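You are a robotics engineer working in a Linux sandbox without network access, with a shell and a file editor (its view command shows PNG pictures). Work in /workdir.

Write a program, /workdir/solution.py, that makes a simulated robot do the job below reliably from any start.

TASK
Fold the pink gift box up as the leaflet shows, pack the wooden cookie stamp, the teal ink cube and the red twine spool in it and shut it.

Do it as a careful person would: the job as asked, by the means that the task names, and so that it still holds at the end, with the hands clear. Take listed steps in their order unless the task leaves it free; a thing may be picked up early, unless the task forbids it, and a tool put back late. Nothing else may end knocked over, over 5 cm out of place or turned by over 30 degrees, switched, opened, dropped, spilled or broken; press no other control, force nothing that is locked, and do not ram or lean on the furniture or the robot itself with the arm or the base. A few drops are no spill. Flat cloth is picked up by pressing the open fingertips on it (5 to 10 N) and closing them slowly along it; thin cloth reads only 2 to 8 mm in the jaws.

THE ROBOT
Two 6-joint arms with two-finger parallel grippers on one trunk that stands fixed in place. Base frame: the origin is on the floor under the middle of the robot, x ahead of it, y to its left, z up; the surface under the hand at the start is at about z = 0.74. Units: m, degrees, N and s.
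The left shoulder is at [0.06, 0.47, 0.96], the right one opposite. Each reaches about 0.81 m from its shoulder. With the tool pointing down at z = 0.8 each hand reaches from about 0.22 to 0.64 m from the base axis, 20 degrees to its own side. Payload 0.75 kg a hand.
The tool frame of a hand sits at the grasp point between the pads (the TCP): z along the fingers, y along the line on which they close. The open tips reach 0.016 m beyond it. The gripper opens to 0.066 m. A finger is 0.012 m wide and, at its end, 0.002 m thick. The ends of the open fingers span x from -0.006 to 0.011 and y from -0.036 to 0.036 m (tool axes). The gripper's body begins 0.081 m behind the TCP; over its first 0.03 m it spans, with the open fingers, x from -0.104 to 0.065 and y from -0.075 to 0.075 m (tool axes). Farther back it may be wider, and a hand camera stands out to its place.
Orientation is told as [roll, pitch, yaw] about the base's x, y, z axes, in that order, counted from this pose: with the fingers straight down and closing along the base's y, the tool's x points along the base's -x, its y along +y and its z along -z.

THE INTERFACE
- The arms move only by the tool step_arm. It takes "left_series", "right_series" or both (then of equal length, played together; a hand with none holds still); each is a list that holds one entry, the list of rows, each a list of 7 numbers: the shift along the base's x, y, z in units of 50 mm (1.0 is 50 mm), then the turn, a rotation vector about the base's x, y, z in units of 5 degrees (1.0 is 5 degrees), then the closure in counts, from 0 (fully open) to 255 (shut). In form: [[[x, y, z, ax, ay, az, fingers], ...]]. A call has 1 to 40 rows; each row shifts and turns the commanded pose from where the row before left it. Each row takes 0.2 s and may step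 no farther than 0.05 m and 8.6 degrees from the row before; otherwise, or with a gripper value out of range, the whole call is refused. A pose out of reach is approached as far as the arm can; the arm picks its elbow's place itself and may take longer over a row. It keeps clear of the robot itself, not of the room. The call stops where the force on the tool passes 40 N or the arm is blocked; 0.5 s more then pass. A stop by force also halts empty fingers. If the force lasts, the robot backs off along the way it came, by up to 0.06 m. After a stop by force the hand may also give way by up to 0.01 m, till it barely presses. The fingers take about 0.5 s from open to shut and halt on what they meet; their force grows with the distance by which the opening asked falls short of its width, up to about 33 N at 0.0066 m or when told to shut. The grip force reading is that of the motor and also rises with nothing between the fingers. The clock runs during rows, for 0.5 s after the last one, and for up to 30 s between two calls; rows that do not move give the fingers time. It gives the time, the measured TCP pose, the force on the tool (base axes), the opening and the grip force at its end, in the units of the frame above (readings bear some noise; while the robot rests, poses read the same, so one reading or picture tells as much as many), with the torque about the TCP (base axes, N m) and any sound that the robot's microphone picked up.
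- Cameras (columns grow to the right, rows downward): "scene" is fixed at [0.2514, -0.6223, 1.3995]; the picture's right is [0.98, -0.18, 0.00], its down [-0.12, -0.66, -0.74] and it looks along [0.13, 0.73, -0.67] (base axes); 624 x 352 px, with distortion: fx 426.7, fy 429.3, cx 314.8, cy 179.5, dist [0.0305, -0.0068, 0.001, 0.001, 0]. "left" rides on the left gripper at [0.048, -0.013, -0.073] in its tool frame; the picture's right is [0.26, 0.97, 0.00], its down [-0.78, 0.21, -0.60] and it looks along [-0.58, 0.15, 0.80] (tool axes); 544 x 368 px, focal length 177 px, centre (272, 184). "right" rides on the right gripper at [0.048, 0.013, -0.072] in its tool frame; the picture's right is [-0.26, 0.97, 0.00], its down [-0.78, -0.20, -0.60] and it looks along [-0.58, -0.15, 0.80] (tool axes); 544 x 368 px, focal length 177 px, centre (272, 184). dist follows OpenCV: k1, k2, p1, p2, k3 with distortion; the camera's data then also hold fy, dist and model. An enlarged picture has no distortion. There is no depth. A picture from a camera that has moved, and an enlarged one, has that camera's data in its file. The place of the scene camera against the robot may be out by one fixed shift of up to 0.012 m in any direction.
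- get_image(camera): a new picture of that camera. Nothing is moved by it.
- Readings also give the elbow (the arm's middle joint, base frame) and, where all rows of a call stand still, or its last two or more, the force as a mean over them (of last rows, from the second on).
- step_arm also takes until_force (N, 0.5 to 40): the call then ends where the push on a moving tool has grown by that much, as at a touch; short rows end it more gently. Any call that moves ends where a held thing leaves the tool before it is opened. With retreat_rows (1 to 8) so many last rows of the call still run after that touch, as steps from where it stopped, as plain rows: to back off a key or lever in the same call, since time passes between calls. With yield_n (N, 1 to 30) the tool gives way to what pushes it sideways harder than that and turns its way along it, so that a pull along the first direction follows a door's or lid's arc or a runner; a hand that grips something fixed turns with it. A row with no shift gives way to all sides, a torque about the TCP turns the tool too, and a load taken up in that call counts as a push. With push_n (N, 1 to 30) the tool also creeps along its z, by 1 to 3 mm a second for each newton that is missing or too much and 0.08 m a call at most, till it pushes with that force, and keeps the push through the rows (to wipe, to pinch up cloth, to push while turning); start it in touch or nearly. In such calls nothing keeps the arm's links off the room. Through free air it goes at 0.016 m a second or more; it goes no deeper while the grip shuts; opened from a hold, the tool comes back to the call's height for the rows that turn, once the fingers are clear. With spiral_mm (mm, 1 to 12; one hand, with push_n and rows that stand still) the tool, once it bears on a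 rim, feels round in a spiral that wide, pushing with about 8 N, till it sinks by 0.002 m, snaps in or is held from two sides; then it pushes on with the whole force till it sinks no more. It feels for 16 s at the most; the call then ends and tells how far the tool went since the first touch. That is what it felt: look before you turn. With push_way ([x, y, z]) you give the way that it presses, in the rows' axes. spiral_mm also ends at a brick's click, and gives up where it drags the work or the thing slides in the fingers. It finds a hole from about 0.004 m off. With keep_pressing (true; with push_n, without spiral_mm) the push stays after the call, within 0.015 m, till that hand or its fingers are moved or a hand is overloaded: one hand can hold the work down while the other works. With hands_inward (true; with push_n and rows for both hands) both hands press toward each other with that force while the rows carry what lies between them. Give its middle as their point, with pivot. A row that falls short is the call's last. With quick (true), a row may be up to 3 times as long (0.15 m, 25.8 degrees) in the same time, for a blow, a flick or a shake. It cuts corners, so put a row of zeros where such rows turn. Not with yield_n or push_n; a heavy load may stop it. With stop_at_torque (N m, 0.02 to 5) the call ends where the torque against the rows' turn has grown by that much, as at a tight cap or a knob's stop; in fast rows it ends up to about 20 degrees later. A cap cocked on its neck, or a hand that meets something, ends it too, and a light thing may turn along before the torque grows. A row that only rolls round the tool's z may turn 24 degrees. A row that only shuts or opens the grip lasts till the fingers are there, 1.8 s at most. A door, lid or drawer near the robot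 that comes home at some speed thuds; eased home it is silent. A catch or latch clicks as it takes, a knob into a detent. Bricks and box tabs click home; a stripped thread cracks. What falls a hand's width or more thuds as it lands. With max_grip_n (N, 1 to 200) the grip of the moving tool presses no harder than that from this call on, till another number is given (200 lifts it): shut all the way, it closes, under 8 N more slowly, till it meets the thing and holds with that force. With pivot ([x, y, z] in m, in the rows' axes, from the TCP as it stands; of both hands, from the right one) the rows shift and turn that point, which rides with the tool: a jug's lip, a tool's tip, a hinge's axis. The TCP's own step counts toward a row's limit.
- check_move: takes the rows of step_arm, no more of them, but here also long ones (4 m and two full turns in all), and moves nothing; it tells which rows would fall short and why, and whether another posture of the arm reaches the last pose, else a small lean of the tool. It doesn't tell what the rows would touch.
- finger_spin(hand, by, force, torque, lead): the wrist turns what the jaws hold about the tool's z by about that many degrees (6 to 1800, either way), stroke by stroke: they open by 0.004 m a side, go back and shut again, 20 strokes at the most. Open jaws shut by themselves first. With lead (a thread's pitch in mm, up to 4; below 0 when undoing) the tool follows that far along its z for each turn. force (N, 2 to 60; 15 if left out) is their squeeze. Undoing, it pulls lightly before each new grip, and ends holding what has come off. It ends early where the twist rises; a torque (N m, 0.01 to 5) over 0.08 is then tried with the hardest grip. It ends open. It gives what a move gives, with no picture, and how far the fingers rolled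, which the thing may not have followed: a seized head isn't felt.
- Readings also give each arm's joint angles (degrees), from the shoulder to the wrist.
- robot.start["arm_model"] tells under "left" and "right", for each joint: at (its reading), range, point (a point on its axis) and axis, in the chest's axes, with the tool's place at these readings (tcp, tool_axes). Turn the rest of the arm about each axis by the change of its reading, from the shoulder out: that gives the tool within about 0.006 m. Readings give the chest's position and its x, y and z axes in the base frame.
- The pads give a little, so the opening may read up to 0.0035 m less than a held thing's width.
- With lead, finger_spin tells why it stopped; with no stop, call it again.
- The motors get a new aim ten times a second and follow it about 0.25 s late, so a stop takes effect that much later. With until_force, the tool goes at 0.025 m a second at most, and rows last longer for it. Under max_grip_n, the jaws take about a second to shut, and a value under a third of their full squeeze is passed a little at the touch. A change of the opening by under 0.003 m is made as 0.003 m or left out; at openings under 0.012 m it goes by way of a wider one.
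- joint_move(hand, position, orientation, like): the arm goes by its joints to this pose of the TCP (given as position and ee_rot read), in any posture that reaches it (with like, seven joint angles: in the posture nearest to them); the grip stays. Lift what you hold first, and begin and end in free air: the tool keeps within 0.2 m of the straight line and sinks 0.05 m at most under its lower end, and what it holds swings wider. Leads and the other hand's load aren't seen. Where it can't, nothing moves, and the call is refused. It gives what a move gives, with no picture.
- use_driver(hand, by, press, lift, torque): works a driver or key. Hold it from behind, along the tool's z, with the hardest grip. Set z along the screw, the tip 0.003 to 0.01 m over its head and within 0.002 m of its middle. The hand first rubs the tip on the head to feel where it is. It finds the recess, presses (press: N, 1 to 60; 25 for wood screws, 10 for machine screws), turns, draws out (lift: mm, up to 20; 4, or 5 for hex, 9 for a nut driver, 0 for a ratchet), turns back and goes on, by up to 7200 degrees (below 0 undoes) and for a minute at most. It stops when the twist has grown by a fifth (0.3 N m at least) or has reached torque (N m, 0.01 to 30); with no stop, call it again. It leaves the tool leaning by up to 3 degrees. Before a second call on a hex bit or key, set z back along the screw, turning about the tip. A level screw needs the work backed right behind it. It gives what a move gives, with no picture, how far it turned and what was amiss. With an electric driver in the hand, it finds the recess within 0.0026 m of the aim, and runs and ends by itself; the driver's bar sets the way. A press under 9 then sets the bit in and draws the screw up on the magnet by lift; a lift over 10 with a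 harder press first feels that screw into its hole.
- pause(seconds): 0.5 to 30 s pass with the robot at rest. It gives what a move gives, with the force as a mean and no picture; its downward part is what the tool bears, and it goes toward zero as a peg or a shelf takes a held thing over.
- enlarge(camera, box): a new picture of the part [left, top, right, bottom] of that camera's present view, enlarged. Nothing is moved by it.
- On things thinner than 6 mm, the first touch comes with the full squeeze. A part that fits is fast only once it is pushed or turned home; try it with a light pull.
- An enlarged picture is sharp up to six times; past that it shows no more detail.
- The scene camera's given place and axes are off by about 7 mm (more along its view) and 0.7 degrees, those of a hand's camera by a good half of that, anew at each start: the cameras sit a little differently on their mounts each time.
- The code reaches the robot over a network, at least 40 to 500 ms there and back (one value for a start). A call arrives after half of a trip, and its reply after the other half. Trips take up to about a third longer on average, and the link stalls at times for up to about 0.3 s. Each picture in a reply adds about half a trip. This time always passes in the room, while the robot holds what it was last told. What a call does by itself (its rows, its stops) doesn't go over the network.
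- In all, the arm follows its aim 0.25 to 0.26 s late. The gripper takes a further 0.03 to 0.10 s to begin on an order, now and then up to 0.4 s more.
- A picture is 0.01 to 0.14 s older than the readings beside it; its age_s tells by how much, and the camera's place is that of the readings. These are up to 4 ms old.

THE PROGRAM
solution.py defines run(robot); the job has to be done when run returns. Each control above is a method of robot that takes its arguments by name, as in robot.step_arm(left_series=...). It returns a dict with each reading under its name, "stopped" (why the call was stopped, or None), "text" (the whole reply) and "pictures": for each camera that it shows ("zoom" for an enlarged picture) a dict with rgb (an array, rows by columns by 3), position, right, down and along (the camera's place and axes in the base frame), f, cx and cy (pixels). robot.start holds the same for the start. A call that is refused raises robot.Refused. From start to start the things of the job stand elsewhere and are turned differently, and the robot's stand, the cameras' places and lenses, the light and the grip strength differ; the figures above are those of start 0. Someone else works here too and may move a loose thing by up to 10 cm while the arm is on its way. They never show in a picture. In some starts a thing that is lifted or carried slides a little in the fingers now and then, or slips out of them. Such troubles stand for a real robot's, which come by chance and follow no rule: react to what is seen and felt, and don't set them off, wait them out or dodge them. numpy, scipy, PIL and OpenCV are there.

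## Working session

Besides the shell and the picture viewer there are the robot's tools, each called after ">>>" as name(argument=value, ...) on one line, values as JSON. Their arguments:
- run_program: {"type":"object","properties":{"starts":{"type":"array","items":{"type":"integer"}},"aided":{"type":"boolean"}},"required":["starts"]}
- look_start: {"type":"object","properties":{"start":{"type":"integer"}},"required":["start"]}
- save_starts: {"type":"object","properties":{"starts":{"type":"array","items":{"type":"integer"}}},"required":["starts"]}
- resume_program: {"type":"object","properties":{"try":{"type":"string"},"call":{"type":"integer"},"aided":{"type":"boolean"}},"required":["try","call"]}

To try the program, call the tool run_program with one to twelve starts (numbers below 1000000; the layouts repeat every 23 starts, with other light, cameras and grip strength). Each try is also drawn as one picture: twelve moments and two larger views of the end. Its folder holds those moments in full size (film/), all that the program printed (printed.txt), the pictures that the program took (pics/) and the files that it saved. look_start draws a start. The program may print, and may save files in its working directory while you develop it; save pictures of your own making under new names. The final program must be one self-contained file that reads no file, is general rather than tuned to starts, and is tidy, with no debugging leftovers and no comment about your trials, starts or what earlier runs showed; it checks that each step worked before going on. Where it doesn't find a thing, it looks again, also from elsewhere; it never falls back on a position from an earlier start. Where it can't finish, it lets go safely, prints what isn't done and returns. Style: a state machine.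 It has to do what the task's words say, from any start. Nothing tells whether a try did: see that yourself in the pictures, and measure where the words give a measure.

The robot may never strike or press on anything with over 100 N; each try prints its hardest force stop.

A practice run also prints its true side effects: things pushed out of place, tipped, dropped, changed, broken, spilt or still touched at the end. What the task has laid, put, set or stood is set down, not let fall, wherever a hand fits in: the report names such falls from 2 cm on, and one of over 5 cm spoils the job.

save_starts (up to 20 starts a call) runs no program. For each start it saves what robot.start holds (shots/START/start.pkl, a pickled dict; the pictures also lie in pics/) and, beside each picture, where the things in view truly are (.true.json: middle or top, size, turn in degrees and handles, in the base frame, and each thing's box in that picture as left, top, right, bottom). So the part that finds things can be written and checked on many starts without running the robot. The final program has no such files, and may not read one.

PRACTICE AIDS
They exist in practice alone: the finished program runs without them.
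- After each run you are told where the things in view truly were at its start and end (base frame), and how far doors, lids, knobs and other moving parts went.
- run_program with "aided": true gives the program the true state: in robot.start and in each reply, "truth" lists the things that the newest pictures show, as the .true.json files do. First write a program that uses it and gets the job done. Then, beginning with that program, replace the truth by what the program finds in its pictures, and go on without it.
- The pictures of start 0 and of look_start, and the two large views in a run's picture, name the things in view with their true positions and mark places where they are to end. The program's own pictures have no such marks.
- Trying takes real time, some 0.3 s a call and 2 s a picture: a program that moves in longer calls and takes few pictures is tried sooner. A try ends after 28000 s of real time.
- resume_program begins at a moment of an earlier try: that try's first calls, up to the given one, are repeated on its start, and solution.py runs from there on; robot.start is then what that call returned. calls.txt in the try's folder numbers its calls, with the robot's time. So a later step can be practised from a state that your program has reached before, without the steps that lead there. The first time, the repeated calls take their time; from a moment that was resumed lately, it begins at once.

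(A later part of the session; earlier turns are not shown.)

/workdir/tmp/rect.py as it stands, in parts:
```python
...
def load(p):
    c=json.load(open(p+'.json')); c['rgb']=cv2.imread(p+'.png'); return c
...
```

```bash
cd /workdir; cat src/a_geometry.py src/b_arm.py src/c_blank.py
```

```text
import time

import cv2
import numpy as np
from scipy.ndimage import map_coordinates
from scipy.spatial.transform import Rotation

MM = 0.001
TABLE = 0.74
CARD = 0.003
SIDES = ("left", "right")
X, Y, Z = np.eye(3)
DOWN = np.diag([-1.0, 1.0, -1.0])          # tool axes with the fingers straight down
TIP = np.array([0.0025, 0.0, 0.016])       # middle of the fingertips in the tool frame
OPEN_GAP = 0.066


def unit(v):
    v = np.asarray(v, float)
    return v / np.linalg.norm(v)


def cross(a, b):
    a, b = np.asarray(a, float), np.asarray(b, float)
    return a[..., [1, 2, 0]] * b[..., [2, 0, 1]] - a[..., [2, 0, 1]] * b[..., [1, 2, 0]]


def rotation(v):
    """Matrix of a rotation vector."""
    x, y, z = v
    angle = (x * x + y * y + z * z) ** 0.5
    if angle < 1e-12:
        return np.eye(3)
    k = np.array([[0, -z, y], [z, 0, -x], [-y, x, 0]]) / angle
    return np.eye(3) + np.sin(angle) * k + (1 - np.cos(angle)) * k @ k


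def turn(axis, degrees):
    return rotation(np.asarray(axis, float) * np.radians(degrees))


def rotvec(matrix):
    return Rotation.from_matrix(matrix).as_rotvec()


def frame(position=(0, 0, 0), axes=None):
    t = np.eye(4)
    t[:3, 3] = position
    if axes is not None:
        t[:3, :3] = axes
    return t


def apply(t, points):
    return np.asarray(points, float) @ t[:3, :3].T + t[:3, 3]


def inverse(t):
    return frame(-t[:3, :3].T @ t[:3, 3], t[:3, :3].T)


def blend(a, b, share):
    step = rotvec(b[:3, :3] @ a[:3, :3].T)
    return frame(a[:3, 3] + share * (b[:3, 3] - a[:3, 3]), rotation(share * step) @ a[:3, :3])


def apart(a, b):
    """Distance (m) and angle (degrees) between two frames."""
    cosine = (np.trace(a[:3, :3].T @ b[:3, :3]) - 1) / 2
    return np.linalg.norm(a[:3, 3] - b[:3, 3]), np.degrees(np.arccos(np.clip(cosine, -1, 1)))


def tool_axes(along, closing):
    """Tool axes with the fingers pointing along one direction and closing near another."""
    z = unit(along)
    y = unit(closing - np.dot(closing, z) * z)
    return np.column_stack([cross(y, z), y, z])


class Chain:
    """Kinematics of one arm, up to the middle of its fingertips."""

    JOINTS = [0, 1, 3, 4, 5, 6]

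    def __init__(self, start, side):
        model = start["arm_model"][side]
        chest = np.array(start["chest position"])
        self.rest = np.radians(model["at"])[self.JOINTS]
        self.limits = np.radians(model["range"])[self.JOINTS]
        self.points = np.array(model["point"])[self.JOINTS] + chest
        self.axes = np.array([unit(model["axis"][j]) for j in self.JOINTS])
        axes = Rotation.from_matrix(np.array(model["tool_axes"]).T).as_matrix()
        self.tip = frame(np.array(model["tcp"]) + chest, axes) @ frame(TIP)

    def links(self, q):
        """Tip frame, and each joint's point and axis."""
        r, t = np.eye(3), np.zeros(3)
        points, axes = np.empty((6, 3)), np.empty((6, 3))
        for j in range(6):
            points[j], axes[j] = r @ self.points[j] + t, r @ self.axes[j]
            r = r @ rotation(self.axes[j] * (q[j] - self.rest[j]))
            t = points[j] - r @ self.points[j]
        return frame(t, r) @ self.tip, points, axes

    def forward(self, q):
        return self.links(q)[0]

    def jacobian(self, q):
        pose, points, axes = self.links(q)
        return pose, np.vstack([cross(axes, pose[:3, 3] - points).T, axes.T])

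    def droop(self, q):
        """How far the arm's own weight pulls each joint past its command."""
        pose, points, axes = self.links(q)
        weights = [(1, 0.79, 0.3 * points[1] + 0.7 * points[2]), (2, 0.32, (points[2] + points[3]) / 2),
                   (3, 0.41, (points[3] + points[4]) / 2), (4, 0.12, points[4]),
                   (5, 0.6, apply(pose, [-0.015, 0, -0.115]))]
        torque = sum(cross(at - points, -9.81 * mass * Z) * (np.arange(6) <= last)[:, None]
                     for last, mass, at in weights)
        return (torque * axes).sum(1) * np.radians([0, 0.145, 0.19, 0.8, 0.8, 0])

    def solve(self, goal, q):
        """Joint angles nearest to q for a tip frame, and what is still missing (m)."""
        weights = np.array([1, 1, 1, 0.3, 0.3, 0.3])
        for _ in range(40):
            pose, jac = self.jacobian(q)
            miss = np.r_[goal[:3, 3] - pose[:3, 3], rotvec(goal[:3, :3] @ pose[:3, :3].T)] * weights
            if np.abs(miss).max() < 5e-6:
                break
            jac = jac * weights[:, None]
            step = np.linalg.solve(jac.T @ jac + 1e-5 * np.eye(6), jac.T @ miss)
            q = np.clip(q + step * min(1, 0.4 / np.abs(step).max()), *self.limits.T)
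        return q, np.linalg.norm(miss)


class Arm:
    """One arm: its calibration, its commanded pose and the play of its joints."""

    FRICTION = np.radians([0.2, 0.58, 0.45, 0.15, 0.1, 0.22])
    STIFFNESS = np.array([100, 390, 300, 60, 70, 20])

    def __init__(self, start, side):
        self.side = side
        self.chain = Chain(start, side)
        self.offset = np.zeros(6)              # true joint angles less the readings
        self.mount = np.zeros(6)               # shift and turn of the camera on its mount
        self.read(start)
        self.command = frame(self.chain.forward(self.q - self.chain.droop(self.q))[:3, 3], DOWN)
        self.sag = np.zeros(6)                 # lead of the command that the model misses
        self.sense = np.zeros(6)               # which way each joint last went
        self.aim = self.q + self.offset
        self.strain = np.zeros(6)
        self.push = np.zeros(3)
        self.grip = 0

    def read(self, reply):
        angles = Rotation.from_euler("xyz", reply[self.side + "_ee_rot"], degrees=True)
        self.reading = frame(reply[self.side + "_position"], angles.as_matrix() @ DOWN) @ frame(TIP)
        coarse = np.radians(reply[self.side + "_joint angles"])[Chain.JOINTS]
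        pose, jac = self.chain.jacobian(coarse)
        miss = self.reading[:3, 3] - pose[:3, 3]
        self.q = coarse + jac[:3].T @ np.linalg.solve(jac[:3] @ jac[:3].T + 1e-4 * np.eye(3), miss)
        self.gap = reply[self.side + "_finger_gap"]
        self.force = np.array(reply[self.side + "_ft_force"])

    @property
    def pose(self):
        """Where the fingertips truly are."""
        return self.chain.forward(self.q + self.offset)

    @property
    def target(self):
        """Where the fingertips were last sent."""
        return self.chain.forward(self.aim)

    def row(self, aim, grip, push):
        """The step_arm row for these true joint angles, this closure and this force on the work."""
        strain = self.chain.jacobian(aim)[1][:3].T @ push / self.STIFFNESS
        moved = aim + strain - self.aim - self.strain
        self.sense = np.clip(self.sense + moved / np.radians(0.06), -1, 1)
        self.aim, self.strain, self.grip, self.push = aim, strain, grip, push
        lead = self.sag + strain + self.sense * self.FRICTION - self.chain.droop(aim)
        goal = self.chain.forward(aim - self.offset + lead)
        old, new = self.command @ frame(-TIP), goal @ frame(-TIP)
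        self.command = goal
        shift = (new[:3, 3] - old[:3, 3]) / 0.05
        spin = np.degrees(rotvec(new[:3, :3] @ old[:3, :3].T)) / 5
        return [float(v) for v in np.r_[shift, spin]] + [int(round(grip))]

    def learn_sag(self, share):
        """After a move through free air, take up what the joints still lack."""
        self.sag += share * (self.aim - self.offset - self.q)

    def restart(self):
        """After a stop the command is the reading."""
        self.command = self.reading
        self.aim = self.q + self.offset
        self.sense, self.strain, self.push = np.zeros(6), np.zeros(6), np.zeros(3)


def mirrored(half):
    return half + [(x, -y) for x, y in half[::-1] if y != 0]


HALF_OUTLINE = [
    (-111.8, 0), (-113.1, 5), (-116.8, 8.6), (-121.7, 9.8), (-121.7, 90), (-119.5, 90), (-118.2, 120),
    (-104, 145), (-66.3, 145), (-61.5, 140.5), (-61, 93), (-59.5, 95), (-59.8, 157.5), (-56, 157.5),
    (-53.3, 224), (-42.5, 224), (-40, 226.6), (-22, 226.6), (-19.5, 224), (19.5, 224), (22, 226.6),
    (40, 226.6), (42.5, 224), (53.3, 224), (56, 157.5), (59.8, 157.5), (59.5, 95), (61, 93),
    (61.5, 140.5), (66.3, 145), (104, 145), (118.2, 120), (119.5, 92), (122, 90), (124.5, 84),
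    (126.5, 93), (130, 100.8), (140.4, 113.6), (154.3, 125.3), (172.5, 137), (211, 137), (230, 84),
    (238, 84), (238, 78.7), (272, 78.7), (282, 77), (290, 71), (294, 63), (295, 55), (295, 0)]
OUTLINE = np.array(mirrored(HALF_OUTLINE)) * MM


def outline_samples(step=0.005):
    """Points along the flat blank's top edge, with their outward normals."""
    points, normals = [], []
    for a, b in zip(OUTLINE, np.roll(OUTLINE, -1, 0)):
        length = np.linalg.norm(b - a)
        in_slit = max(abs(abs(a[0]) - 0.0605), abs(abs(b[0]) - 0.0605)) < 0.002
        if length < step or in_slit:
            continue
        count = int(length / step)
        for share in (np.arange(count) + 0.5) / count:
            points.append([*(a + share * (b - a)), CARD])
            normals.append([(a - b)[1] / length, (b - a)[0] / length, 0])
    return np.array(points), np.array(normals)


EDGE_POINTS, EDGE_NORMALS = outline_samples()


def lying(x, y, yaw):
    """Frame of a thing that lies on the table."""
    return frame([x, y, TABLE], rotation([0, 0, yaw]))




def side_panels(side, s):
    """The panels on one side of the blank: parent, a point of the crease, outward heading, corners."""
    ear = [(61, 90), (61.5, 140.5), (66.3, 145), (104, 145), (118.2, 120), (119.5, 90)]
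    wing = [(124.5, 82.5), (126.5, 93), (130, 100.8), (140.4, 113.6), (154.3, 125.3), (172.5, 137),
            (211, 137), (230, 82.5)]
    panels = {
        "front ear": ("front", (-90, 90), [(-x, y) for x, y in ear]),
        "back ear": ("back", (90, 90), ear),
        "outer": ("base", (0, 93.3), [(-59.7, 93.3), (-59.7, 156.4), (59.7, 156.4), (59.7, 93.3)]),
        "top": (side + " outer", (0, 156.4), [(-56, 156.4), (-56, 163), (56, 163), (56, 156.4)]),
        "inner": (side + " top", (0, 163), [(-56, 163), (-53.3, 224), (53.3, 224), (56, 163)]),
        "wing": ("lid", (180, 82.5), wing)}
    return {f"{side} {name}": (parent, (x, s * y), 90 * s, [(u, s * v) for u, v in corners])
            for name, (parent, (x, y), corners) in panels.items()}


PANELS = {
    "base": (None, (0, 0), 0, mirrored([(-59, 93.3), (59, 93.3)])),
    "front": ("base", (-59, 0), 180, mirrored(HALF_OUTLINE[:5] + [(-59, 90)])),
    "back": ("base", (59, 0), 0, mirrored([(59, 90), (122, 90)])),
    "lid": ("back", (122, 0), 0, mirrored([(122, 82.5), (237, 82.5)])),
    "tuck": ("lid", (237, 0), 0, mirrored([(237, 78.7)] + HALF_OUTLINE[-6:-1])),
    **side_panels("left", 1), **side_panels("right", -1)}


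class Carton:
    """The box as far as it is folded: its place on the table and the angle of every crease."""

    def __init__(self, place, angles=None):
        self.place = np.array(place, float)
        self.angles = {name: 0.0 for name in PANELS} | (angles or {})

    def bent(self, angles):
        return Carton(self.place, self.angles | angles)

    @property
    def base(self):
        return lying(*self.place)

    def crease(self, name):
        """Frame on a panel's crease, fixed to its parent: x outward, z to the inside of the fold."""
        parent, (x, y), heading, _ = PANELS[name]
        return self.panel(parent) @ frame([x * MM, y * MM, 0], turn(Z, heading))

    def flap(self, name):
        """The crease's frame, turned with the panel."""
        return self.crease(name) @ frame(axes=turn(Y, -self.angles[name]))

    def panel(self, name):
        """Frame that takes a panel's points from the middle plane of the flat blank to their place."""
        parent, (x, y), heading, _ = PANELS[name]
        if parent is None:
            return self.base @ frame([0, 0, CARD / 2])
        return self.flap(name) @ inverse(frame([x * MM, y * MM, 0], turn(Z, heading)))
```

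```bash
cd /workdir; cat src/d_vision.py src/e_motion.py src/f_moves.py
```

```text
class View:
    """A picture with its camera; a hand's view keeps the arm's reading for later correction."""

    def __init__(self, picture, arm=None):
        self.rgb = picture["rgb"].astype(np.float32)
        self.focal = np.array([picture["f"], picture.get("fy", picture["f"])])
        self.centre = np.array([picture["cx"], picture["cy"]]) - 0.5
        self.dist = picture.get("dist", np.zeros(5))
        axes = np.column_stack([picture["right"], picture["down"], picture["along"]])
        self.given = frame(picture["position"], Rotation.from_matrix(axes).as_matrix())
        self.pose = self.given
        self.arm = arm
        if arm:
            self.q, self.gap = arm.q.copy(), arm.gap
            self.seat = inverse(arm.chain.forward(self.q)) @ self.given
            self.pose = self.corrected(arm.offset, arm.mount)

    def corrected(self, offset, mount):
        seat = frame(self.seat[:3, 3] + mount[:3], rotation(mount[3:]) @ self.seat[:3, :3])
        return self.arm.chain.forward(self.q + offset) @ seat

    def project(self, points, pose=None):
        """Pixels and depths of points in the base frame."""
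        pose = self.pose if pose is None else pose
        local = (points - pose[:3, 3]) @ pose[:3, :3]
        flat = local[..., :2] / np.maximum(local[..., 2:], 1e-3)
        r2 = np.minimum((flat ** 2).sum(-1, keepdims=True), 2.0)
        flat = flat * (1 + self.dist[0] * r2 + self.dist[1] * r2 ** 2)
        return self.centre + self.focal * flat, local[..., 2]

    def sample(self, image, pixels):
        return map_coordinates(image, [pixels[..., 1], pixels[..., 0]], order=1, cval=np.nan)


def find_outline(view, pose, box, reach):
    """Where the flat blank's edge shows within reach pixels of where it is expected."""
    points, normals = apply(box, EDGE_POINTS), EDGE_NORMALS @ box[:3, :3].T
    pixels, depth = view.project(points, pose)
    along = view.project(points + 1e-4 * cross(Z, normals), pose)[0] - pixels
    out = np.column_stack([along[:, 1], -along[:, 0]])
    out /= np.linalg.norm(out, axis=1, keepdims=True) + 1e-12
    out *= np.sign(((view.project(points + 1e-4 * normals, pose)[0] - pixels) * out).sum(1))[:, None]
    steps = np.arange(-reach - 3, reach + 3.01, 0.5)
    line = pixels[:, None] + out[:, None] * steps[:, None]
    pink = view.sample(view.rgb[..., 0] - view.rgb[..., 1], line)
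    red = view.sample(view.rgb[..., 0], line)
    at = np.nan_to_num(pink[:, 4:-8] - pink[:, 8:-4]).argmax(1) + 6
    rows = np.arange(len(points))[:, None]
    window = pink[rows, at[:, None] + np.arange(-5, 6)]
    inner, outer = window[:, :1], window[:, -1:]
    shift = steps[at] + (np.clip((window - outer) / (inner - outer + 1e-6), -0.1, 1.1).sum(1) - 5.5) / 2
    lit = np.minimum(red[rows[:, 0], at + 6], red[rows[:, 0], at - 5]) > 0.6 * np.nanmax(red, initial=1) * 0.8
    good = (depth > 0.02) & ((inner - outer)[:, 0] > 20) & lit & np.isfinite(shift)
    return np.flatnonzero(good), (pixels + out * shift[:, None])[good], out[good]


def robust_fit(residuals, start, spread, scale, rounds=6, prior=None):
    """Gauss-Newton with outlier weights and a prior of the given spread."""
    x = np.array(start, float)
    prior = x.copy() if prior is None else prior
    for _ in range(rounds):
        miss = residuals(x)
        jac = np.column_stack([(residuals(x + 1e-5 * e) - miss) / 1e-5 for e in np.eye(len(x))])
        weight = 1 / (1 + (miss / scale) ** 2) / scale ** 2
        normal = jac.T @ (jac * weight[:, None]) + np.diag(1 / spread ** 2)
        x -= np.linalg.solve(normal, jac.T @ (weight * miss) + (x - prior) / spread ** 2)
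    return x


def lock_on(view, box):
    """Edge matches of one view, found by letting its camera drift toward the blank."""
    x = np.zeros(6)

    def pose(x):
        return frame(view.pose[:3, 3] + x[:3], rotation(x[3:]) @ view.pose[:3, :3])

    for reach in (24, 14, 7, 3):
        index, pixels, out = find_outline(view, pose(x), box, reach)
        if len(index) < 25:
            return None
        points = apply(box, EDGE_POINTS[index])

        def misses(x):
            return ((view.project(points, pose(x))[0] - pixels) * out).sum(1)

        x = robust_fit(misses, x, np.r_[[0.004] * 3, [0.03] * 3], max(0.5, reach / 4), 4, np.zeros(6))
    return (index, pixels, out) if np.median(np.abs(misses(x))) < 0.5 else None


def calibrate(arms, views, place):
    """Fit joint offsets, camera mounts and the blank's place to views of the flat blank."""
    found = [(view, lock_on(view, lying(*place))) for view in views]
    found = [(view, match) for view, match in found if match]
    slot = {arm.side: 3 + 13 * k for k, arm in enumerate(arms)}
    x = np.concatenate([place] + [np.r_[arm.offset, arm.mount, 0] for arm in arms])
    prior = np.r_[place, np.zeros(13 * len(arms))]
    per_arm = np.r_[np.radians([0.5, 0.5, 0.5, 2, 2, 2]), [0.004] * 3, np.radians([0.4] * 3), 0.5]
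    spread = np.concatenate([[0.05, 0.05, 0.2]] + [per_arm] * len(arms))

    def misses(x):
        box, parts = lying(*x[:3]), []
        for view, (index, pixels, out) in found:
            own = x[slot[view.arm.side]:]
            seen = view.project(apply(box, EDGE_POINTS[index]), view.corrected(own[:6], own[6:12]))[0]
            parts.append(((seen - pixels) * out).sum(1) + own[12])
        return np.concatenate(parts)

    for scale in (8, 2, 0.8):
        x = robust_fit(misses, x, spread, scale, 3, prior)
    for arm in arms:
        own = x[slot[arm.side]:]
        arm.aim = arm.aim + own[:6] - arm.offset
        arm.offset, arm.mount = own[:6].copy(), own[6:12].copy()
    return x[:3], np.median(np.abs(misses(x))), [view for view, _ in found]


class Trouble(Exception):
    """A step did not work."""


def closure(gap):
    return 255 * (1 - np.clip(gap / OPEN_GAP, 0, 1))


class Body:
    """Both arms and the cameras."""

    def __init__(self, robot):
        self.robot = robot
        self.arms = {side: Arm(robot.start, side) for side in SIDES}
        self.left, self.right = self.arms["left"], self.arms["right"]

    def call(self, name, **arguments):
        reply = getattr(self.robot, name)(**arguments)
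        if "left_position" in reply:
            for arm in self.arms.values():
                arm.read(reply)
        return reply

    def look(self, camera):
        return View(self.call("get_image", camera=camera)["pictures"][camera], self.arms.get(camera))

    def trace(self, arm, poses, speed, gap=None, push=(0, 0, 0), start=None):
        """Joint angles and closures, one a row, along straight lines through the poses."""
        q = arm.aim if start is None else start
        here, path = arm.chain.forward(q), []
        grip = arm.grip if gap is None else closure(gap)
        for pose in poses:
            distance, angle = apart(here, pose)
            count = int(np.ceil(max(distance / (0.2 * speed), angle / min(6.5, 15 + 150 * speed), 1e-6)))
            for k in range(1, count + 1):
                q, miss = arm.chain.solve(blend(here, pose, k / count), q)
                if miss > 0.002:
                    raise Trouble(f"the {arm.side} hand does not reach {np.round(pose[:3, 3], 3)}")
                path.append((q, grip, np.array(push, float)))
            here = pose
        return path

    def play(self, paths, **options):
        """Run joint paths, given by arm; tells why it was stopped, if it was."""
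        length = max(len(path) for path in paths.values())
        for first in range(0, length, 40):
            rows = range(first, min(first + 40, length))
            series = {arm.side + "_series": [[arm.row(*path[min(k, len(path) - 1)]) for k in rows]]
                      for arm, path in paths.items()}
            reply = self.call("step_arm", **series, **options)
            if reply["stopped"]:
                for arm in paths:
                    arm.restart()
                return reply["stopped"]
        return None

    def move(self, arm, poses, speed=0.1, gap=None, push=(0, 0, 0), **options):
        return self.play({arm: self.trace(arm, poses, speed, gap, push)}, **options)

    def press(self, arm, force, rows=3):
        """Bear on whatever the fingertips touch with this force."""
        shares = np.arange(1, rows + 1) / rows
        return self.play({arm: [(arm.aim, arm.grip, arm.push + s * (force - arm.push)) for s in shares]})

    def settle(self, arm, within=0.0008, tries=3):
        """In free air, close in on the last target."""
        for _ in range(tries):
            if apart(arm.pose, arm.target)[0] < within:
                break
            lack = arm.aim - arm.offset - arm.q
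            arm.learn_sag(0.7)
            arm.sense = np.where(np.abs(lack) > np.radians(0.12), np.sign(lack), arm.sense)
            self.play({arm: [(arm.aim, arm.grip, arm.push)] * 2})




def leaning(heading, lean):
    """Direction from the fingertips to the wrist."""
    return turn(Z, heading) @ turn(Y, lean) @ Z


def hand_at(place, point, wrist, closing, finger=0.0):
    """Tip frame for a point (mm) and directions in a frame; finger is that point's offset on the closing line."""
    axes = tool_axes(-np.asarray(wrist, float), np.asarray(closing, float))
    return place @ frame(np.asarray(point, float) * MM, axes) @ frame([0, -finger, 0])


def raised(pose, height):
    return frame(height * Z) @ pose


def drag(body, arm, carton, goal, spot, closing):
    """Slide the box over the table with both fingertips on its floor."""
    def pose(place, height):
        return hand_at(lying(*place), (*spot, height), Z, closing)

    body.move(arm, [pose(carton.place, 90), pose(carton.place, 9)], 0.12, gap=OPEN_GAP)
    body.move(arm, [pose(carton.place, 3)], 0.02)
    body.press(arm, -16 * Z)
    way = (pose(goal, 3) - pose(carton.place, 3))[:3, 3]
    body.move(arm, [pose(goal, 3)], 0.05, push=-16 * Z + 7 * way / max(np.linalg.norm(way), 0.02))
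    body.move(arm, [pose(goal, 3)] * 2 + [pose(goal, 90)], 0.1)


def pinch_up(body, arm, crease, length, along=0, top=50, hand=1):
    """Lift a flat flap: one fingertip stands at its crease, the other pinches its edge, the hand rolls in."""
    def pose(lean, gap, x, height=0.0):
        height += 1.5 + 2 * np.sin(np.radians(max(-lean, 0)))
        return hand_at(crease, (x, along, height), leaning(0, lean), hand * X, -hand * gap / 2)

    x, load = length - 62.5, -17 * Z
    body.move(arm, [pose(2, OPEN_GAP, x, 75), pose(2, OPEN_GAP, x, 5)], 0.1, gap=OPEN_GAP)
    body.settle(arm)
    body.move(arm, [pose(2, OPEN_GAP, x)], 0.02)
    body.press(arm, load)
    body.move(arm, [arm.target] * 9, gap=0, push=load, max_grip_n=5)
    gap = arm.gap
    x = apply(inverse(crease), arm.pose[:3, 3])[0] / MM - gap / MM / 2
    body.move(arm, [pose(-lean, gap, x) for lean in [0, 2, 4, 7, *range(10, top + 1, 5)]], 0.05, push=load)
    body.call("pause", seconds=4)
    body.move(arm, [arm.target] * 3, gap=OPEN_GAP, push=-5 * Z)
    body.move(arm, [raised(arm.target, 0.06)], 0.1)
```

```bash
cd /workdir; cat dev/dv.py dev/geo.py dev/calls.py dev/show.py
```

```text
"""Development harness: loads the source parts, logs calls."""
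import glob, pickle, sys, os
for _f in sorted(glob.glob('/workdir/src/[a-x]_*.py')): exec(compile(open(_f).read(),_f,'exec'))
from lab import montage
np.set_printoptions(precision=2,suppress=True,linewidth=200)
SHORT=lambda n:n.replace('pink gift box ','').replace('pink gift box','box').replace('left ','L').replace('right ','R').replace(' wall','').replace(' ','_')
class Logged:
    def __init__(s,robot): s.r=robot; s.start=robot.start; s.Refused=robot.Refused; s.log=[('start',{},robot.start)]; s.T={}; s.n=0; s.note(robot.start)
    def note(s,r):
        s.seen={SHORT(t['name']):t for t in r.get('truth',[])}; s.T.update(s.seen)
    def __getattr__(s,name):
        def f(**kw):
            r=getattr(s.r,name)(**kw); s.log.append((name,kw,r)); s.n+=1; s.note(r)
            if r.get('stopped'): print('  [%d] stopped:'%s.n,r['stopped'][:150])
            for k in r:
                if 'sound' in k or 'hear' in k or 'mic' in k: print('  [%d] SOUND'%s.n,k,r[k])
            return r
        return f
    def angles(s): return ' '.join('%s=%.1f'%(n,t['now']) for n,t in s.seen.items() if 'now' in t and abs(t['now'])>.25)+(' | box %s yaw %.0f tilt %s'%(s.seen['box']['centre'],s.seen['box']['yaw']+90,s.seen['box']['tilt']) if 'box' in s.seen else '')
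    def save(s): pickle.dump(s.log,open('log.pkl','wb'))
def zoom_at(B,sc,P,size):
    v=View(sc); (u,w_),d=v.project(np.array(P,float)); w=size*v.focal[0]/d/2; h=w*352/624
    u=np.clip(u,w,624-w); w_=np.clip(w_,h,352-h)
    return B.call('enlarge',camera='scene',box=[float(x) for x in(u-w,w_-h,u+w,w_+h)])['pictures']['zoom']
def pics(run,sel=None):
    log=pickle.load(open(run+'/log.pkl','rb'))
    return [p['rgb'] for l in log[1:] for k,p in l[2].get('pictures',{}).items() if sel is None or k in sel]
def lastrun(): return sorted(glob.glob('/workdir/runs/*'))[-1]
os.makedirs('/workdir/ckpt',exist_ok=True)
def checkpoint(name,R,B,**extra):
    pickle.dump((B.arms,extra,R.n,R.T),open('/workdir/ckpt/%s.pkl'%name,'wb')); print('CKPT',name,os.path.basename(os.getcwd()),R.n)
def restore(name,robot):
    R=Logged(robot); arms,extra,R.n,T=pickle.load(open('/workdir/ckpt/%s.pkl'%name,'rb')); R.T={**T,**R.T}
    B=Body.__new__(Body); B.robot=R; B.arms=arms; B.left,B.right=arms['left'],arms['right']
    for a in arms.values():
        if not hasattr(a,'strain'): a.strain=np.zeros(6); a.push=np.zeros(3)
    return R,B,extra
def hand(box,p,az,tilt,roll=0):
    """tip at p (mm, box frame, z from table); body leans toward azimuth az by tilt; roll 0: closing line in the lean plane."""
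    return box@frame(np.array(p,float)*MM,turn(Z,az)@turn(Y,tilt)@turn(Z,roll-90)@DOWN)
def finger(T,gap,which=1):
    """pose such that the finger at tool y=which*gap/2 has its inner tip edge at T."""
    return T@frame([0,-which*gap/2,0])
def rel(box,arm): return apply(inverse(box),arm.pose[:3,3])*1e3
def cal_quick(R,B):
    b=R.T['box']; place=np.array([*b['centre'][:2],np.radians(b['yaw']+90)]); box=lying(*place); views=[]
    B.move(B.left,[frame([.33,.35,.95],DOWN)],.2)
    for arm,sg in((B.right,-1),(B.left,1)):
        E=[]
        for (x,y,z,yaw,tx,ty) in [(0,60,180,-45,0,0),(0,90,130,-90,10,0),(30,100,110,-20,-30,0),(60,120,150,-120,-20,10),(-10,60,100,30,-20,0),(50,150,90,-70,-45,0),(0,80,120,10,0,-25),(80,60,140,-60,-15,25)]:
            if sg<0: y+=20; tx-=12
            T=box@frame(np.array([x,sg*y,z])*MM,turn(X,sg*tx)@turn(Y,ty)@turn(Z,sg*yaw)@DOWN)
            try: B.move(arm,[T],.15)
            except Trouble as e: continue
            B.call('pause',seconds=.5); views.append(B.look(arm.side)); E.append((arm.pose-arm.target)[:3,3])
        arm.command[:3,3]+=np.mean(E,0); print('err',np.mean(E,0)*1e3,np.std(E,0)*1e3)
        B.move(arm,[frame([.35,sg*.3,.95],DOWN)],.2)
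    place,med,used=calibrate([B.left,B.right],views,place); print(place*[1e3,1e3,57.3],med,len(used))
    return place
def true_box(R,place0,b0):
    b=R.T['box']; 
    if 'Lfront_ear' in R.seen and 0: pass
    return lying(place0[0]+b['centre'][0]-b0['centre'][0],place0[1]+b['centre'][1]-b0['centre'][1],place0[2]+np.radians(b['yaw']-b0['yaw']))
CENTRES={'front':(-90.3,0),'back':(90.6,0),'lid':(179.3,0),'tuck':(265.5,0),'base':(0,0)}
for _s,_k in(('left',1),('right',-1)):
    for _n,_c in {'front ear':(-89.1,116.2),'back ear':(89.1,116.2),'outer':(0,124.9),'top':(0,159.8),'inner':(0,194.1),'wing':(180,106)}.items(): CENTRES[_s+' '+_n]=(_c[0],_k*_c[1])
def tname(n): return {'tuck':'tuck_flap','base':'box'}.get(n) or n.replace('left ','L').replace('right ','R').replace('wing','lid_wing').replace('top','wall_top').replace(' ','_')
def truth(R,gauge=None):
    ang={n:R.T[tname(n)]['now'] for n in PANELS if n!='base' and tname(n) in R.T}
    b=R.seen.get('box',R.T['box']); c=Carton([0,0,0],ang); names=[n for n in PANELS if tname(n) in R.seen and all(p is None or tname(p) in R.seen for p in chain_of(n))]
    if len(names)<3: x=np.r_[b['centre'][:2],np.radians(b['yaw']+90)]
    else:
        A=np.array([apply(c.panel(n),np.r_[CENTRES[n],0]*MM)[:2] for n in names]); W=np.array([R.seen[tname(n)]['centre'][:2] for n in names])
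        a,w=A-A.mean(0),W-W.mean(0); yaw=np.arctan2((a[:,0]*w[:,1]-a[:,1]*w[:,0]).sum(),(a*w).sum())
        x=np.r_[W.mean(0)-rotation([0,0,yaw])[:2,:2]@A.mean(0),yaw]
    if gauge is not None:
        x=np.r_[apply(gauge,[x[0],x[1],0])[:2],x[2]+np.arctan2(gauge[1,0],gauge[0,0])]
    return Carton(x,ang)
def chain_of(n):
    p=PANELS[n][0]
    return [] if p in(None,'base') else [p]+chain_of(p)
def gauge_of(R,place): return lying(*place)@inverse(truth(R).base)
def brief(R):
    c=truth(R); b=R.seen.get('box',{})
    return ' '.join('%s=%.0f'%(n,t['now']) for n,t in R.seen.items() if 'now' in t and abs(t['now'])>1.5)+' |%.0f %.0f %.1f'%tuple(c.place*[1e3,1e3,57.3])+(' tilt%d'%b['tilt'] if b.get('tilt') else '')
"""Geometric clearance checker and wireframe views (dev only)."""
from dv import *
def _box(lo,hi,step=7):
    ax=[np.linspace(a,b,max(2,int((b-a)/step)+1)) for a,b in zip(lo,hi)]
    P=np.stack(np.meshgrid(*ax,indexing='ij'),-1).reshape(-1,3)
    return P[((P==lo)|(P==hi)).any(1)]
BOXES={'rail':([-32,-75,-131],[28,75,-97]),'d405':([-106,-25,-150],[-55,25,-97]),'mount':([-60,-20,-150],[-30,20,-110]),'cam':([28,-30,-125],[63,30,-92]),'body':([-37,-35,-215],[33,35,-131])}
BODY={k:_box(*map(np.array,v)) for k,v in BOXES.items()}
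def finger_pts(g):
    P=[]
    for d in np.r_[0:52:3,52:97:7]:
        k=min(d/52,1); w,t=6+24*k,2+25*k
        for s in(1,-1):
            for x in np.linspace(-w,w,2+int(w/2.5)): P+=[(x,s*(g/2),-d),(x,s*(g/2+t),-d)]
            for y in np.linspace(0,t,2+int(t/4)): P+=[(-w,s*(g/2+y),-d),(w,s*(g/2+y),-d)]
    return np.array(P)
_F={}
def parts(T,gap):
    g=round(gap*1e3); 
    if g not in _F: _F[g]=finger_pts(g)
    F=_F[g]; d={'tip':F[F[:,2]>-26],'finger':F[F[:,2]<=-26],**BODY}
    return {k:apply(T,v*MM) for k,v in d.items()}
def poly_dist(P,C):
    a=C; b=np.roll(C,-1,0); d=b-a
    t=np.clip(((P[:,None]-a)*d).sum(2)/(d*d).sum(1),0,1); D=np.linalg.norm(P[:,None]-a-t[...,None]*d,axis=2).min(1)
    ins=(((a[:,1]>P[:,None,1])!=(b[:,1]>P[:,None,1]))&(P[:,None,0]<a[:,0]+(P[:,None,1]-a[:,1])*d[:,0]/(d[:,1]+1e-12))).sum(1)%2==1
    return np.where(ins,0,D)
def clearance(T,gap,car,other=None,skip=(),lim=12):
    """list of (mm, hand part, obstacle) under lim"""
    out=[]; H=parts(T,gap)
    inv={n:inverse(car.panel(n)) for n in PANELS} if car else {}
    for k,P in H.items():
        if k!='tip': out.append(((P[:,2].min()-TABLE)*1e3,k,'table'))
        out.append((np.maximum(P[:,0]-.15,P[:,2]-.83).min()*1e3,k,'stand'))
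        for n,I in inv.items():
            if (k,n) in skip or n in skip: continue
            L=apply(I,P)*1e3; L=L[np.abs(L[:,2])<lim+2]
            if len(L): out.append((np.hypot(poly_dist(L[:,:2],np.array(PANELS[n][3],float)),L[:,2]).min()-1.5,k,n))
    if other is not None:
        from scipy.spatial import cKDTree
        O=cKDTree(np.vstack(list(parts(*other).values())))
        for k,P in H.items(): out.append((O.query(P,distance_upper_bound=.05)[0].min()*1e3-4,k,'other'))
    return sorted(o for o in out if o[0]<lim)
def fmt(c): return ' '.join('%s/%s:%.0f'%(k,n,d) for d,k,n in c[:5])
START=pickle.load(open('/workdir/shots/16/start.pkl','rb'))
def reach(side,poses,q=None):
    A=Arm(START,side); q=A.q if q is None else q; out=[]
    here=A.chain.forward(q)
    for k in range(1,9): q,_=A.chain.solve(blend(here,poses[0],k/8),q)
    for T in poses:
        q,m=A.chain.solve(T,q); out.append((m*1e3,np.degrees(q),np.degrees(np.minimum(q-A.chain.limits[:,0],A.chain.limits[:,1]-q)).min()))
    return out
def draw(items,path='/workdir/tmp/a.png',size=420,views=((200,25),(270,10),(180,89))):
    ims=[]
    for car,hands in items:
        for az,el in views:
            R=turn(Z,az)@turn(Y,-el); c=apply(car.base,[0,0,.08]); im=np.full((size,size,3),255,np.uint8)
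            pr=lambda P:np.int32(np.c_[size/2+((P-c)@R[:,1])*size/.55,size/2-((P-c)@R[:,2])*size/.55])
            for n in PANELS: cv2.polylines(im,[pr(apply(car.panel(n),np.c_[np.array(PANELS[n][3])*MM,np.zeros(len(PANELS[n][3]))]))],1,(200,0,90),1,cv2.LINE_AA)
            for (T,g),col in zip(hands,((0,0,200),(0,130,0))):
                for k,P in parts(T,g).items(): cv2.polylines(im,[cv2.convexHull(pr(P))],1,col,1,cv2.LINE_AA)
            ims.append(im)
    montage(ims,len(views)*(1 if len(items)<3 else 2),path,1)
import sys; sys.path.insert(0,'/workdir/dev')
from dv import *
# calls.py side [first:last] [run]: readings after each call
a=sys.argv[1:]; side=a[0]; run=a[2] if len(a)>2 else lastrun(); log=pickle.load(open(run+'/log.pkl','rb'))
for i,(n,kw,r) in eval('list(enumerate(log))[%s]'%(a[1] if len(a)>1 else ':')):
    if side+'_position' not in r: print(i,n,kw.get('camera','')); continue
    rows=len((kw.get(side+'_series') or [[]])[0])
    print(i,n[:5],rows,'p',(np.array(r[side+'_position'])*1e3).round(1),'r',r[side+'_ee_rot'],'F',r[side+'_ft_force'],'g%.1f/%.1f'%(r[side+'_finger_gap']*1e3,r[side+'_gripper_force']),' '.join('%s=%.0f'%(SHORT(t['name']),t['now']) for t in r.get('truth',[]) if abs(t.get('now',0))>1.5),r.get('stopped') or '')
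import sys; sys.path.insert(0,'/workdir/dev')
from dv import *
# usage: show.py cams idx cols scale [run]
a=sys.argv[1:]; run=a[4] if len(a)>4 else lastrun()
ims=pics(run,a[0].split(',')); print(len(ims),'pictures')
if len(a)>1 and a[1]!='all': ims=[ims[int(i)] for i in a[1].split(',')] if ':' not in a[1] else eval('ims[%s]'%a[1])
montage([(255*(i/255)**.75).astype(np.uint8) for i in ims],int(a[2]) if len(a)>2 else 3,'/workdir/tmp/a.png',float(a[3]) if len(a)>3 else .7)
```

View /workdir/start0/pics/000_scene.png

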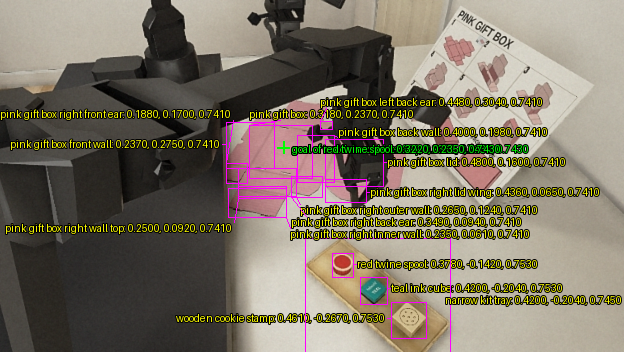

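```bash
cd /workdir; python3 - <<'E'
import json,glob
for f in sorted(glob.glob('shots/16/pics/*.true.json'))[:3]:
    d=json.load(open(f)); print(f)
    for t in (d if isinstance(d,list) else d.get('things',d)):
        print('  ',{k:v for k,v in t.items() if k not in('box',)})
E
ls runs/020_start16; ls pics tmp
```

```text
shots/16/pics/000_left.true.json
   {'name': 'pink gift box', 'centre': [0.382, 0.183, 0.741], 'size': [0.186, 0.118, 0.003], 'yaw': -91.0, 'tilt': 0, 'foot_top_z': [0.74, 0.743]}
   {'name': 'wooden cookie stamp', 'centre': [0.462, -0.18, 0.753], 'size': [0.04, 0.04, 0.019], 'yaw': 105.0, 'tilt': 0, 'foot_top_z': [0.744, 0.763]}
   {'name': 'pink gift box inside', 'top': [0.386, 0.183, 0.743], 'size': [0.142, 0.091], 'yaw': -91.0}
   {'name': 'teal ink cube', 'centre': [0.389, -0.199, 0.753], 'size': [0.034, 0.034, 0.018], 'yaw': 105.0, 'tilt': 0, 'foot_top_z': [0.744, 0.762]}
   {'name': 'red twine spool', 'centre': [0.317, -0.219, 0.753], 'size': [0.038, 0.038, 0.019], 'yaw': 105.0, 'tilt': 0, 'foot_top_z': [0.744, 0.763]}
   {'name': 'pink gift box front wall', 'centre': [0.292, 0.184, 0.741], 'moves': 'turns', 'axis': [0.01, 1.0, 0.0], 'pivot': [0.323, 0.184, 0.741], 'now': 0.0, 'shut_open': [90.0, 0.0]}
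   {'name': 'narrow kit tray', 'centre': [0.389, -0.199, 0.745], 'size': [0.1, 0.25, 0.01], 'yaw': 105.0, 'tilt': 0, 'foot_top_z': [0.74, 0.75]}
   {'name': 'pink gift box right front ear', 'centre': [0.292, 0.068, 0.741], 'handles': [[0.295, 0.047, 0.741]], 'moves': 'turns', 'axis': [-1.0, 0.01, 0.0], 'pivot': [0.29, 0.094, 0.741], 'now': -0.0, 'shut_open': [90.0, 0.0]}
   {'name': 'pink gift box right outer wall', 'centre': [0.381, 0.058, 0.741], 'moves': 'turns', 'axis': [-1.0, 0.01, 0.0], 'pivot': [0.381, 0.09, 0.741], 'now': -0.0, 'shut_open': [90.0, 0.0]}
   {'name': 'pink gift box right wall top', 'centre': [0.38, 0.023, 0.741], 'moves': 'turns', 'axis': [-1.0, 0.01, 0.0], 'pivot': [0.38, 0.027, 0.741], 'now': 0.0, 'shut_open': [90.0, 0.0]}
   {'name': 'pink gift box back wall', 'centre': [0.473, 0.182, 0.741], 'moves': 'turns', 'axis': [-0.01, -1.0, 0.0], 'pivot': [0.441, 0.182, 0.741], 'now': -0.0, 'shut_open': [90.0, 0.0]}
   {'name': 'pink gift box left front ear', 'centre': [0.294, 0.3, 0.741], 'handles': [[0.298, 0.321, 0.741]], 'moves': 'turns', 'axis': [1.0, -0.01, 0.0], 'pivot': [0.292, 0.274, 0.741], 'now': -0.0, 'shut_open': [90.0, 0.0]}
   {'name': 'pink gift box right inner wall', 'centre': [0.38, -0.011, 0.741], 'handles': [[0.38, -0.034, 0.741]], 'moves': 'turns', 'axis': [-1.0, 0.01, 0.0], 'pivot': [0.38, 0.02, 0.741], 'now': 0.0, 'shut_open': [90.0, 0.0]}
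   {'name': 'pink gift box right back ear', 'centre': [0.47, 0.066, 0.741], 'handles': [[0.466, 0.045, 0.741]], 'moves': 'turns', 'axis': [-1.0, 0.01, 0.0], 'pivot': [0.472, 0.092, 0.741], 'now': 0.0, 'shut_open': [90.0, 0.0]}
   {'name': 'pink gift box left outer wall', 'centre': [0.383, 0.308, 0.741], 'moves': 'turns', 'axis': [1.0, -0.01, 0.0], 'pivot': [0.383, 0.276, 0.741], 'now': -0.0, 'shut_open': [90.0, 0.0]}
   {'name': 'pink gift box left wall top', 'centre': [0.384, 0.343, 0.741], 'moves': 'turns', 'axis': [1.0, -0.01, 0.0], 'pivot': [0.384, 0.339, 0.741], 'now': 0.0, 'shut_open': [90.0, 0.0]}
shots/16/pics/000_right.true.json
   {'name': 'pink gift box', 'centre': [0.382, 0.183, 0.741], 'size': [0.186, 0.118, 0.003], 'yaw': -91.0, 'tilt': 0, 'foot_top_z': [0.74, 0.743]}
   {'name': 'wooden cookie stamp', 'centre': [0.462, -0.18, 0.753], 'size': [0.04, 0.04, 0.019], 'yaw': 105.0, 'tilt': 0, 'foot_top_z': [0.744, 0.763]}
   {'name': 'pink gift box inside', 'top': [0.386, 0.183, 0.743], 'size': [0.142, 0.091], 'yaw': -91.0}
   {'name': 'teal ink cube', 'centre': [0.389, -0.199, 0.753], 'size': [0.034, 0.034, 0.018], 'yaw': 105.0, 'tilt': 0, 'foot_top_z': [0.744, 0.762]}
   {'name': 'red twine spool', 'centre': [0.317, -0.219, 0.753], 'size': [0.038, 0.038, 0.019], 'yaw': 105.0, 'tilt': 0, 'foot_top_z': [0.744, 0.763]}
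   {'name': 'pink gift box front wall', 'centre': [0.292, 0.184, 0.741], 'moves': 'turns', 'axis': [0.01, 1.0, 0.0], 'pivot': [0.323, 0.184, 0.741], 'now': 0.0, 'shut_open': [90.0, 0.0]}
   {'name': 'narrow kit tray', 'centre': [0.389, -0.199, 0.745], 'size': [0.1, 0.25, 0.01], 'yaw': 105.0, 'tilt': 0, 'foot_top_z': [0.74, 0.75]}
   {'name': 'pink gift box right front ear', 'centre': [0.292, 0.068, 0.741], 'handles': [[0.295, 0.047, 0.741]], 'moves': 'turns', 'axis': [-1.0, 0.01, 0.0], 'pivot': [0.29, 0.094, 0.741], 'now': -0.0, 'shut_open': [90.0, 0.0]}
   {'name': 'pink gift box right outer wall', 'centre': [0.381, 0.058, 0.741], 'moves': 'turns', 'axis': [-1.0, 0.01, 0.0], 'pivot': [0.381, 0.09, 0.741], 'now': -0.0, 'shut_open': [90.0, 0.0]}
   {'name': 'pink gift box right wall top', 'centre': [0.38, 0.023, 0.741], 'moves': 'turns', 'axis': [-1.0, 0.01, 0.0], 'pivot': [0.38, 0.027, 0.741], 'now': 0.0, 'shut_open': [90.0, 0.0]}
   {'name': 'pink gift box back wall', 'centre': [0.473, 0.182, 0.741], 'moves': 'turns', 'axis': [-0.01, -1.0, 0.0], 'pivot': [0.441, 0.182, 0.741], 'now': -0.0, 'shut_open': [90.0, 0.0]}
   {'name': 'pink gift box left front ear', 'centre': [0.294, 0.3, 0.741], 'handles': [[0.298, 0.321, 0.741]], 'moves': 'turns', 'axis': [1.0, -0.01, 0.0], 'pivot': [0.292, 0.274, 0.741], 'now': -0.0, 'shut_open': [90.0, 0.0]}
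   {'name': 'pink gift box right inner wall', 'centre': [0.38, -0.011, 0.741], 'handles': [[0.38, -0.034, 0.741]], 'moves': 'turns', 'axis': [-1.0, 0.01, 0.0], 'pivot': [0.38, 0.02, 0.741], 'now': 0.0, 'shut_open': [90.0, 0.0]}
   {'name': 'pink gift box right back ear', 'centre': [0.47, 0.066, 0.741], 'handles': [[0.466, 0.045, 0.741]], 'moves': 'turns', 'axis': [-1.0, 0.01, 0.0], 'pivot': [0.472, 0.092, 0.741], 'now': 0.0, 'shut_open': [90.0, 0.0]}
   {'name': 'pink gift box left outer wall', 'centre': [0.383, 0.308, 0.741], 'moves': 'turns', 'axis': [1.0, -0.01, 0.0], 'pivot': [0.383, 0.276, 0.741], 'now': -0.0, 'shut_open': [90.0, 0.0]}
   {'name': 'pink gift box left wall top', 'centre': [0.384, 0.343, 0.741], 'moves': 'turns', 'axis': [1.0, -0.01, 0.0], 'pivot': [0.384, 0.339, 0.741], 'now': 0.0, 'shut_open': [90.0, 0.0]}
shots/16/pics/000_scene.true.json
   {'name': 'pink gift box', 'centre': [0.382, 0.183, 0.741], 'size': [0.186, 0.118, 0.003], 'yaw': -91.0, 'tilt': 0, 'foot_top_z': [0.74, 0.743]}
   {'name': 'wooden cookie stamp', 'centre': [0.462, -0.18, 0.753], 'size': [0.04, 0.04, 0.019], 'yaw': 105.0, 'tilt': 0, 'foot_top_z': [0.744, 0.763]}
   {'name': 'pink gift box inside', 'top': [0.386, 0.183, 0.743], 'size': [0.142, 0.091], 'yaw': -91.0}
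   {'name': 'teal ink cube', 'centre': [0.389, -0.199, 0.753], 'size': [0.034, 0.034, 0.018], 'yaw': 105.0, 'tilt': 0, 'foot_top_z': [0.744, 0.762]}
   {'name': 'red twine spool', 'centre': [0.317, -0.219, 0.753], 'size': [0.038, 0.038, 0.019], 'yaw': 105.0, 'tilt': 0, 'foot_top_z': [0.744, 0.763]}
   {'name': 'pink gift box front wall', 'centre': [0.292, 0.184, 0.741], 'moves': 'turns', 'axis': [0.01, 1.0, 0.0], 'pivot': [0.323, 0.184, 0.741], 'now': 0.0, 'shut_open': [90.0, 0.0]}
   {'name': 'narrow kit tray', 'centre': [0.389, -0.199, 0.745], 'size': [0.1, 0.25, 0.01], 'yaw': 105.0, 'tilt': 0, 'foot_top_z': [0.74, 0.75]}
   {'name': 'pink gift box right front ear', 'centre': [0.292, 0.068, 0.741], 'handles': [[0.295, 0.047, 0.741]], 'moves': 'turns', 'axis': [-1.0, 0.01, 0.0], 'pivot': [0.29, 0.094, 0.741], 'now': -0.0, 'shut_open': [90.0, 0.0]}
   {'name': 'pink gift box right outer wall', 'centre': [0.381, 0.058, 0.741], 'moves': 'turns', 'axis': [-1.0, 0.01, 0.0], 'pivot': [0.381, 0.09, 0.741], 'now': -0.0, 'shut_open': [90.0, 0.0]}
   {'name': 'pink gift box right wall top', 'centre': [0.38, 0.023, 0.741], 'moves': 'turns', 'axis': [-1.0, 0.01, 0.0], 'pivot': [0.38, 0.027, 0.741], 'now': 0.0, 'shut_open': [90.0, 0.0]}
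   {'name': 'pink gift box back wall', 'centre': [0.473, 0.182, 0.741], 'moves': 'turns', 'axis': [-0.01, -1.0, 0.0], 'pivot': [0.441, 0.182, 0.741], 'now': -0.0, 'shut_open': [90.0, 0.0]}
   {'name': 'pink gift box left front ear', 'centre': [0.294, 0.3, 0.741], 'handles': [[0.298, 0.321, 0.741]], 'moves': 'turns', 'axis': [1.0, -0.01, 0.0], 'pivot': [0.292, 0.274, 0.741], 'now': -0.0, 'shut_open': [90.0, 0.0]}
   {'name': 'pink gift box right inner wall', 'centre': [0.38, -0.011, 0.741], 'handles': [[0.38, -0.034, 0.741]], 'moves': 'turns', 'axis': [-1.0, 0.01, 0.0], 'pivot': [0.38, 0.02, 0.741], 'now': 0.0, 'shut_open': [90.0, 0.0]}
   {'name': 'pink gift box right back ear', 'centre': [0.47, 0.066, 0.741], 'handles': [[0.466, 0.045, 0.741]], 'moves': 'turns', 'axis': [-1.0, 0.01, 0.0], 'pivot': [0.472, 0.092, 0.741], 'now': 0.0, 'shut_open': [90.0, 0.0]}
   {'name': 'pink gift box left outer wall', 'centre': [0.383, 0.308, 0.741], 'moves': 'turns', 'axis': [1.0, -0.01, 0.0], 'pivot': [0.383, 0.276, 0.741], 'now': -0.0, 'shut_open': [90.0, 0.0]}
   {'name': 'pink gift box left wall top', 'centre': [0.384, 0.343, 0.741], 'moves': 'turns', 'axis': [1.0, -0.01, 0.0], 'pivot': [0.384, 0.339, 0.741], 'now': 0.0, 'shut_open': [90.0, 0.0]}
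calls.txt
film
film.png
log.pkl
pics
printed.txt
solution.py
pics:

tmp:
D.pkl
a.png
b.png
cal1.pkl
g1.py
lay.py
rect.py
rect2.py
sheet0.png
sheet1.png
t1.py
t2.py
t3.py
t4.py
t5.py
t6.py
t7.py
t8.py
```

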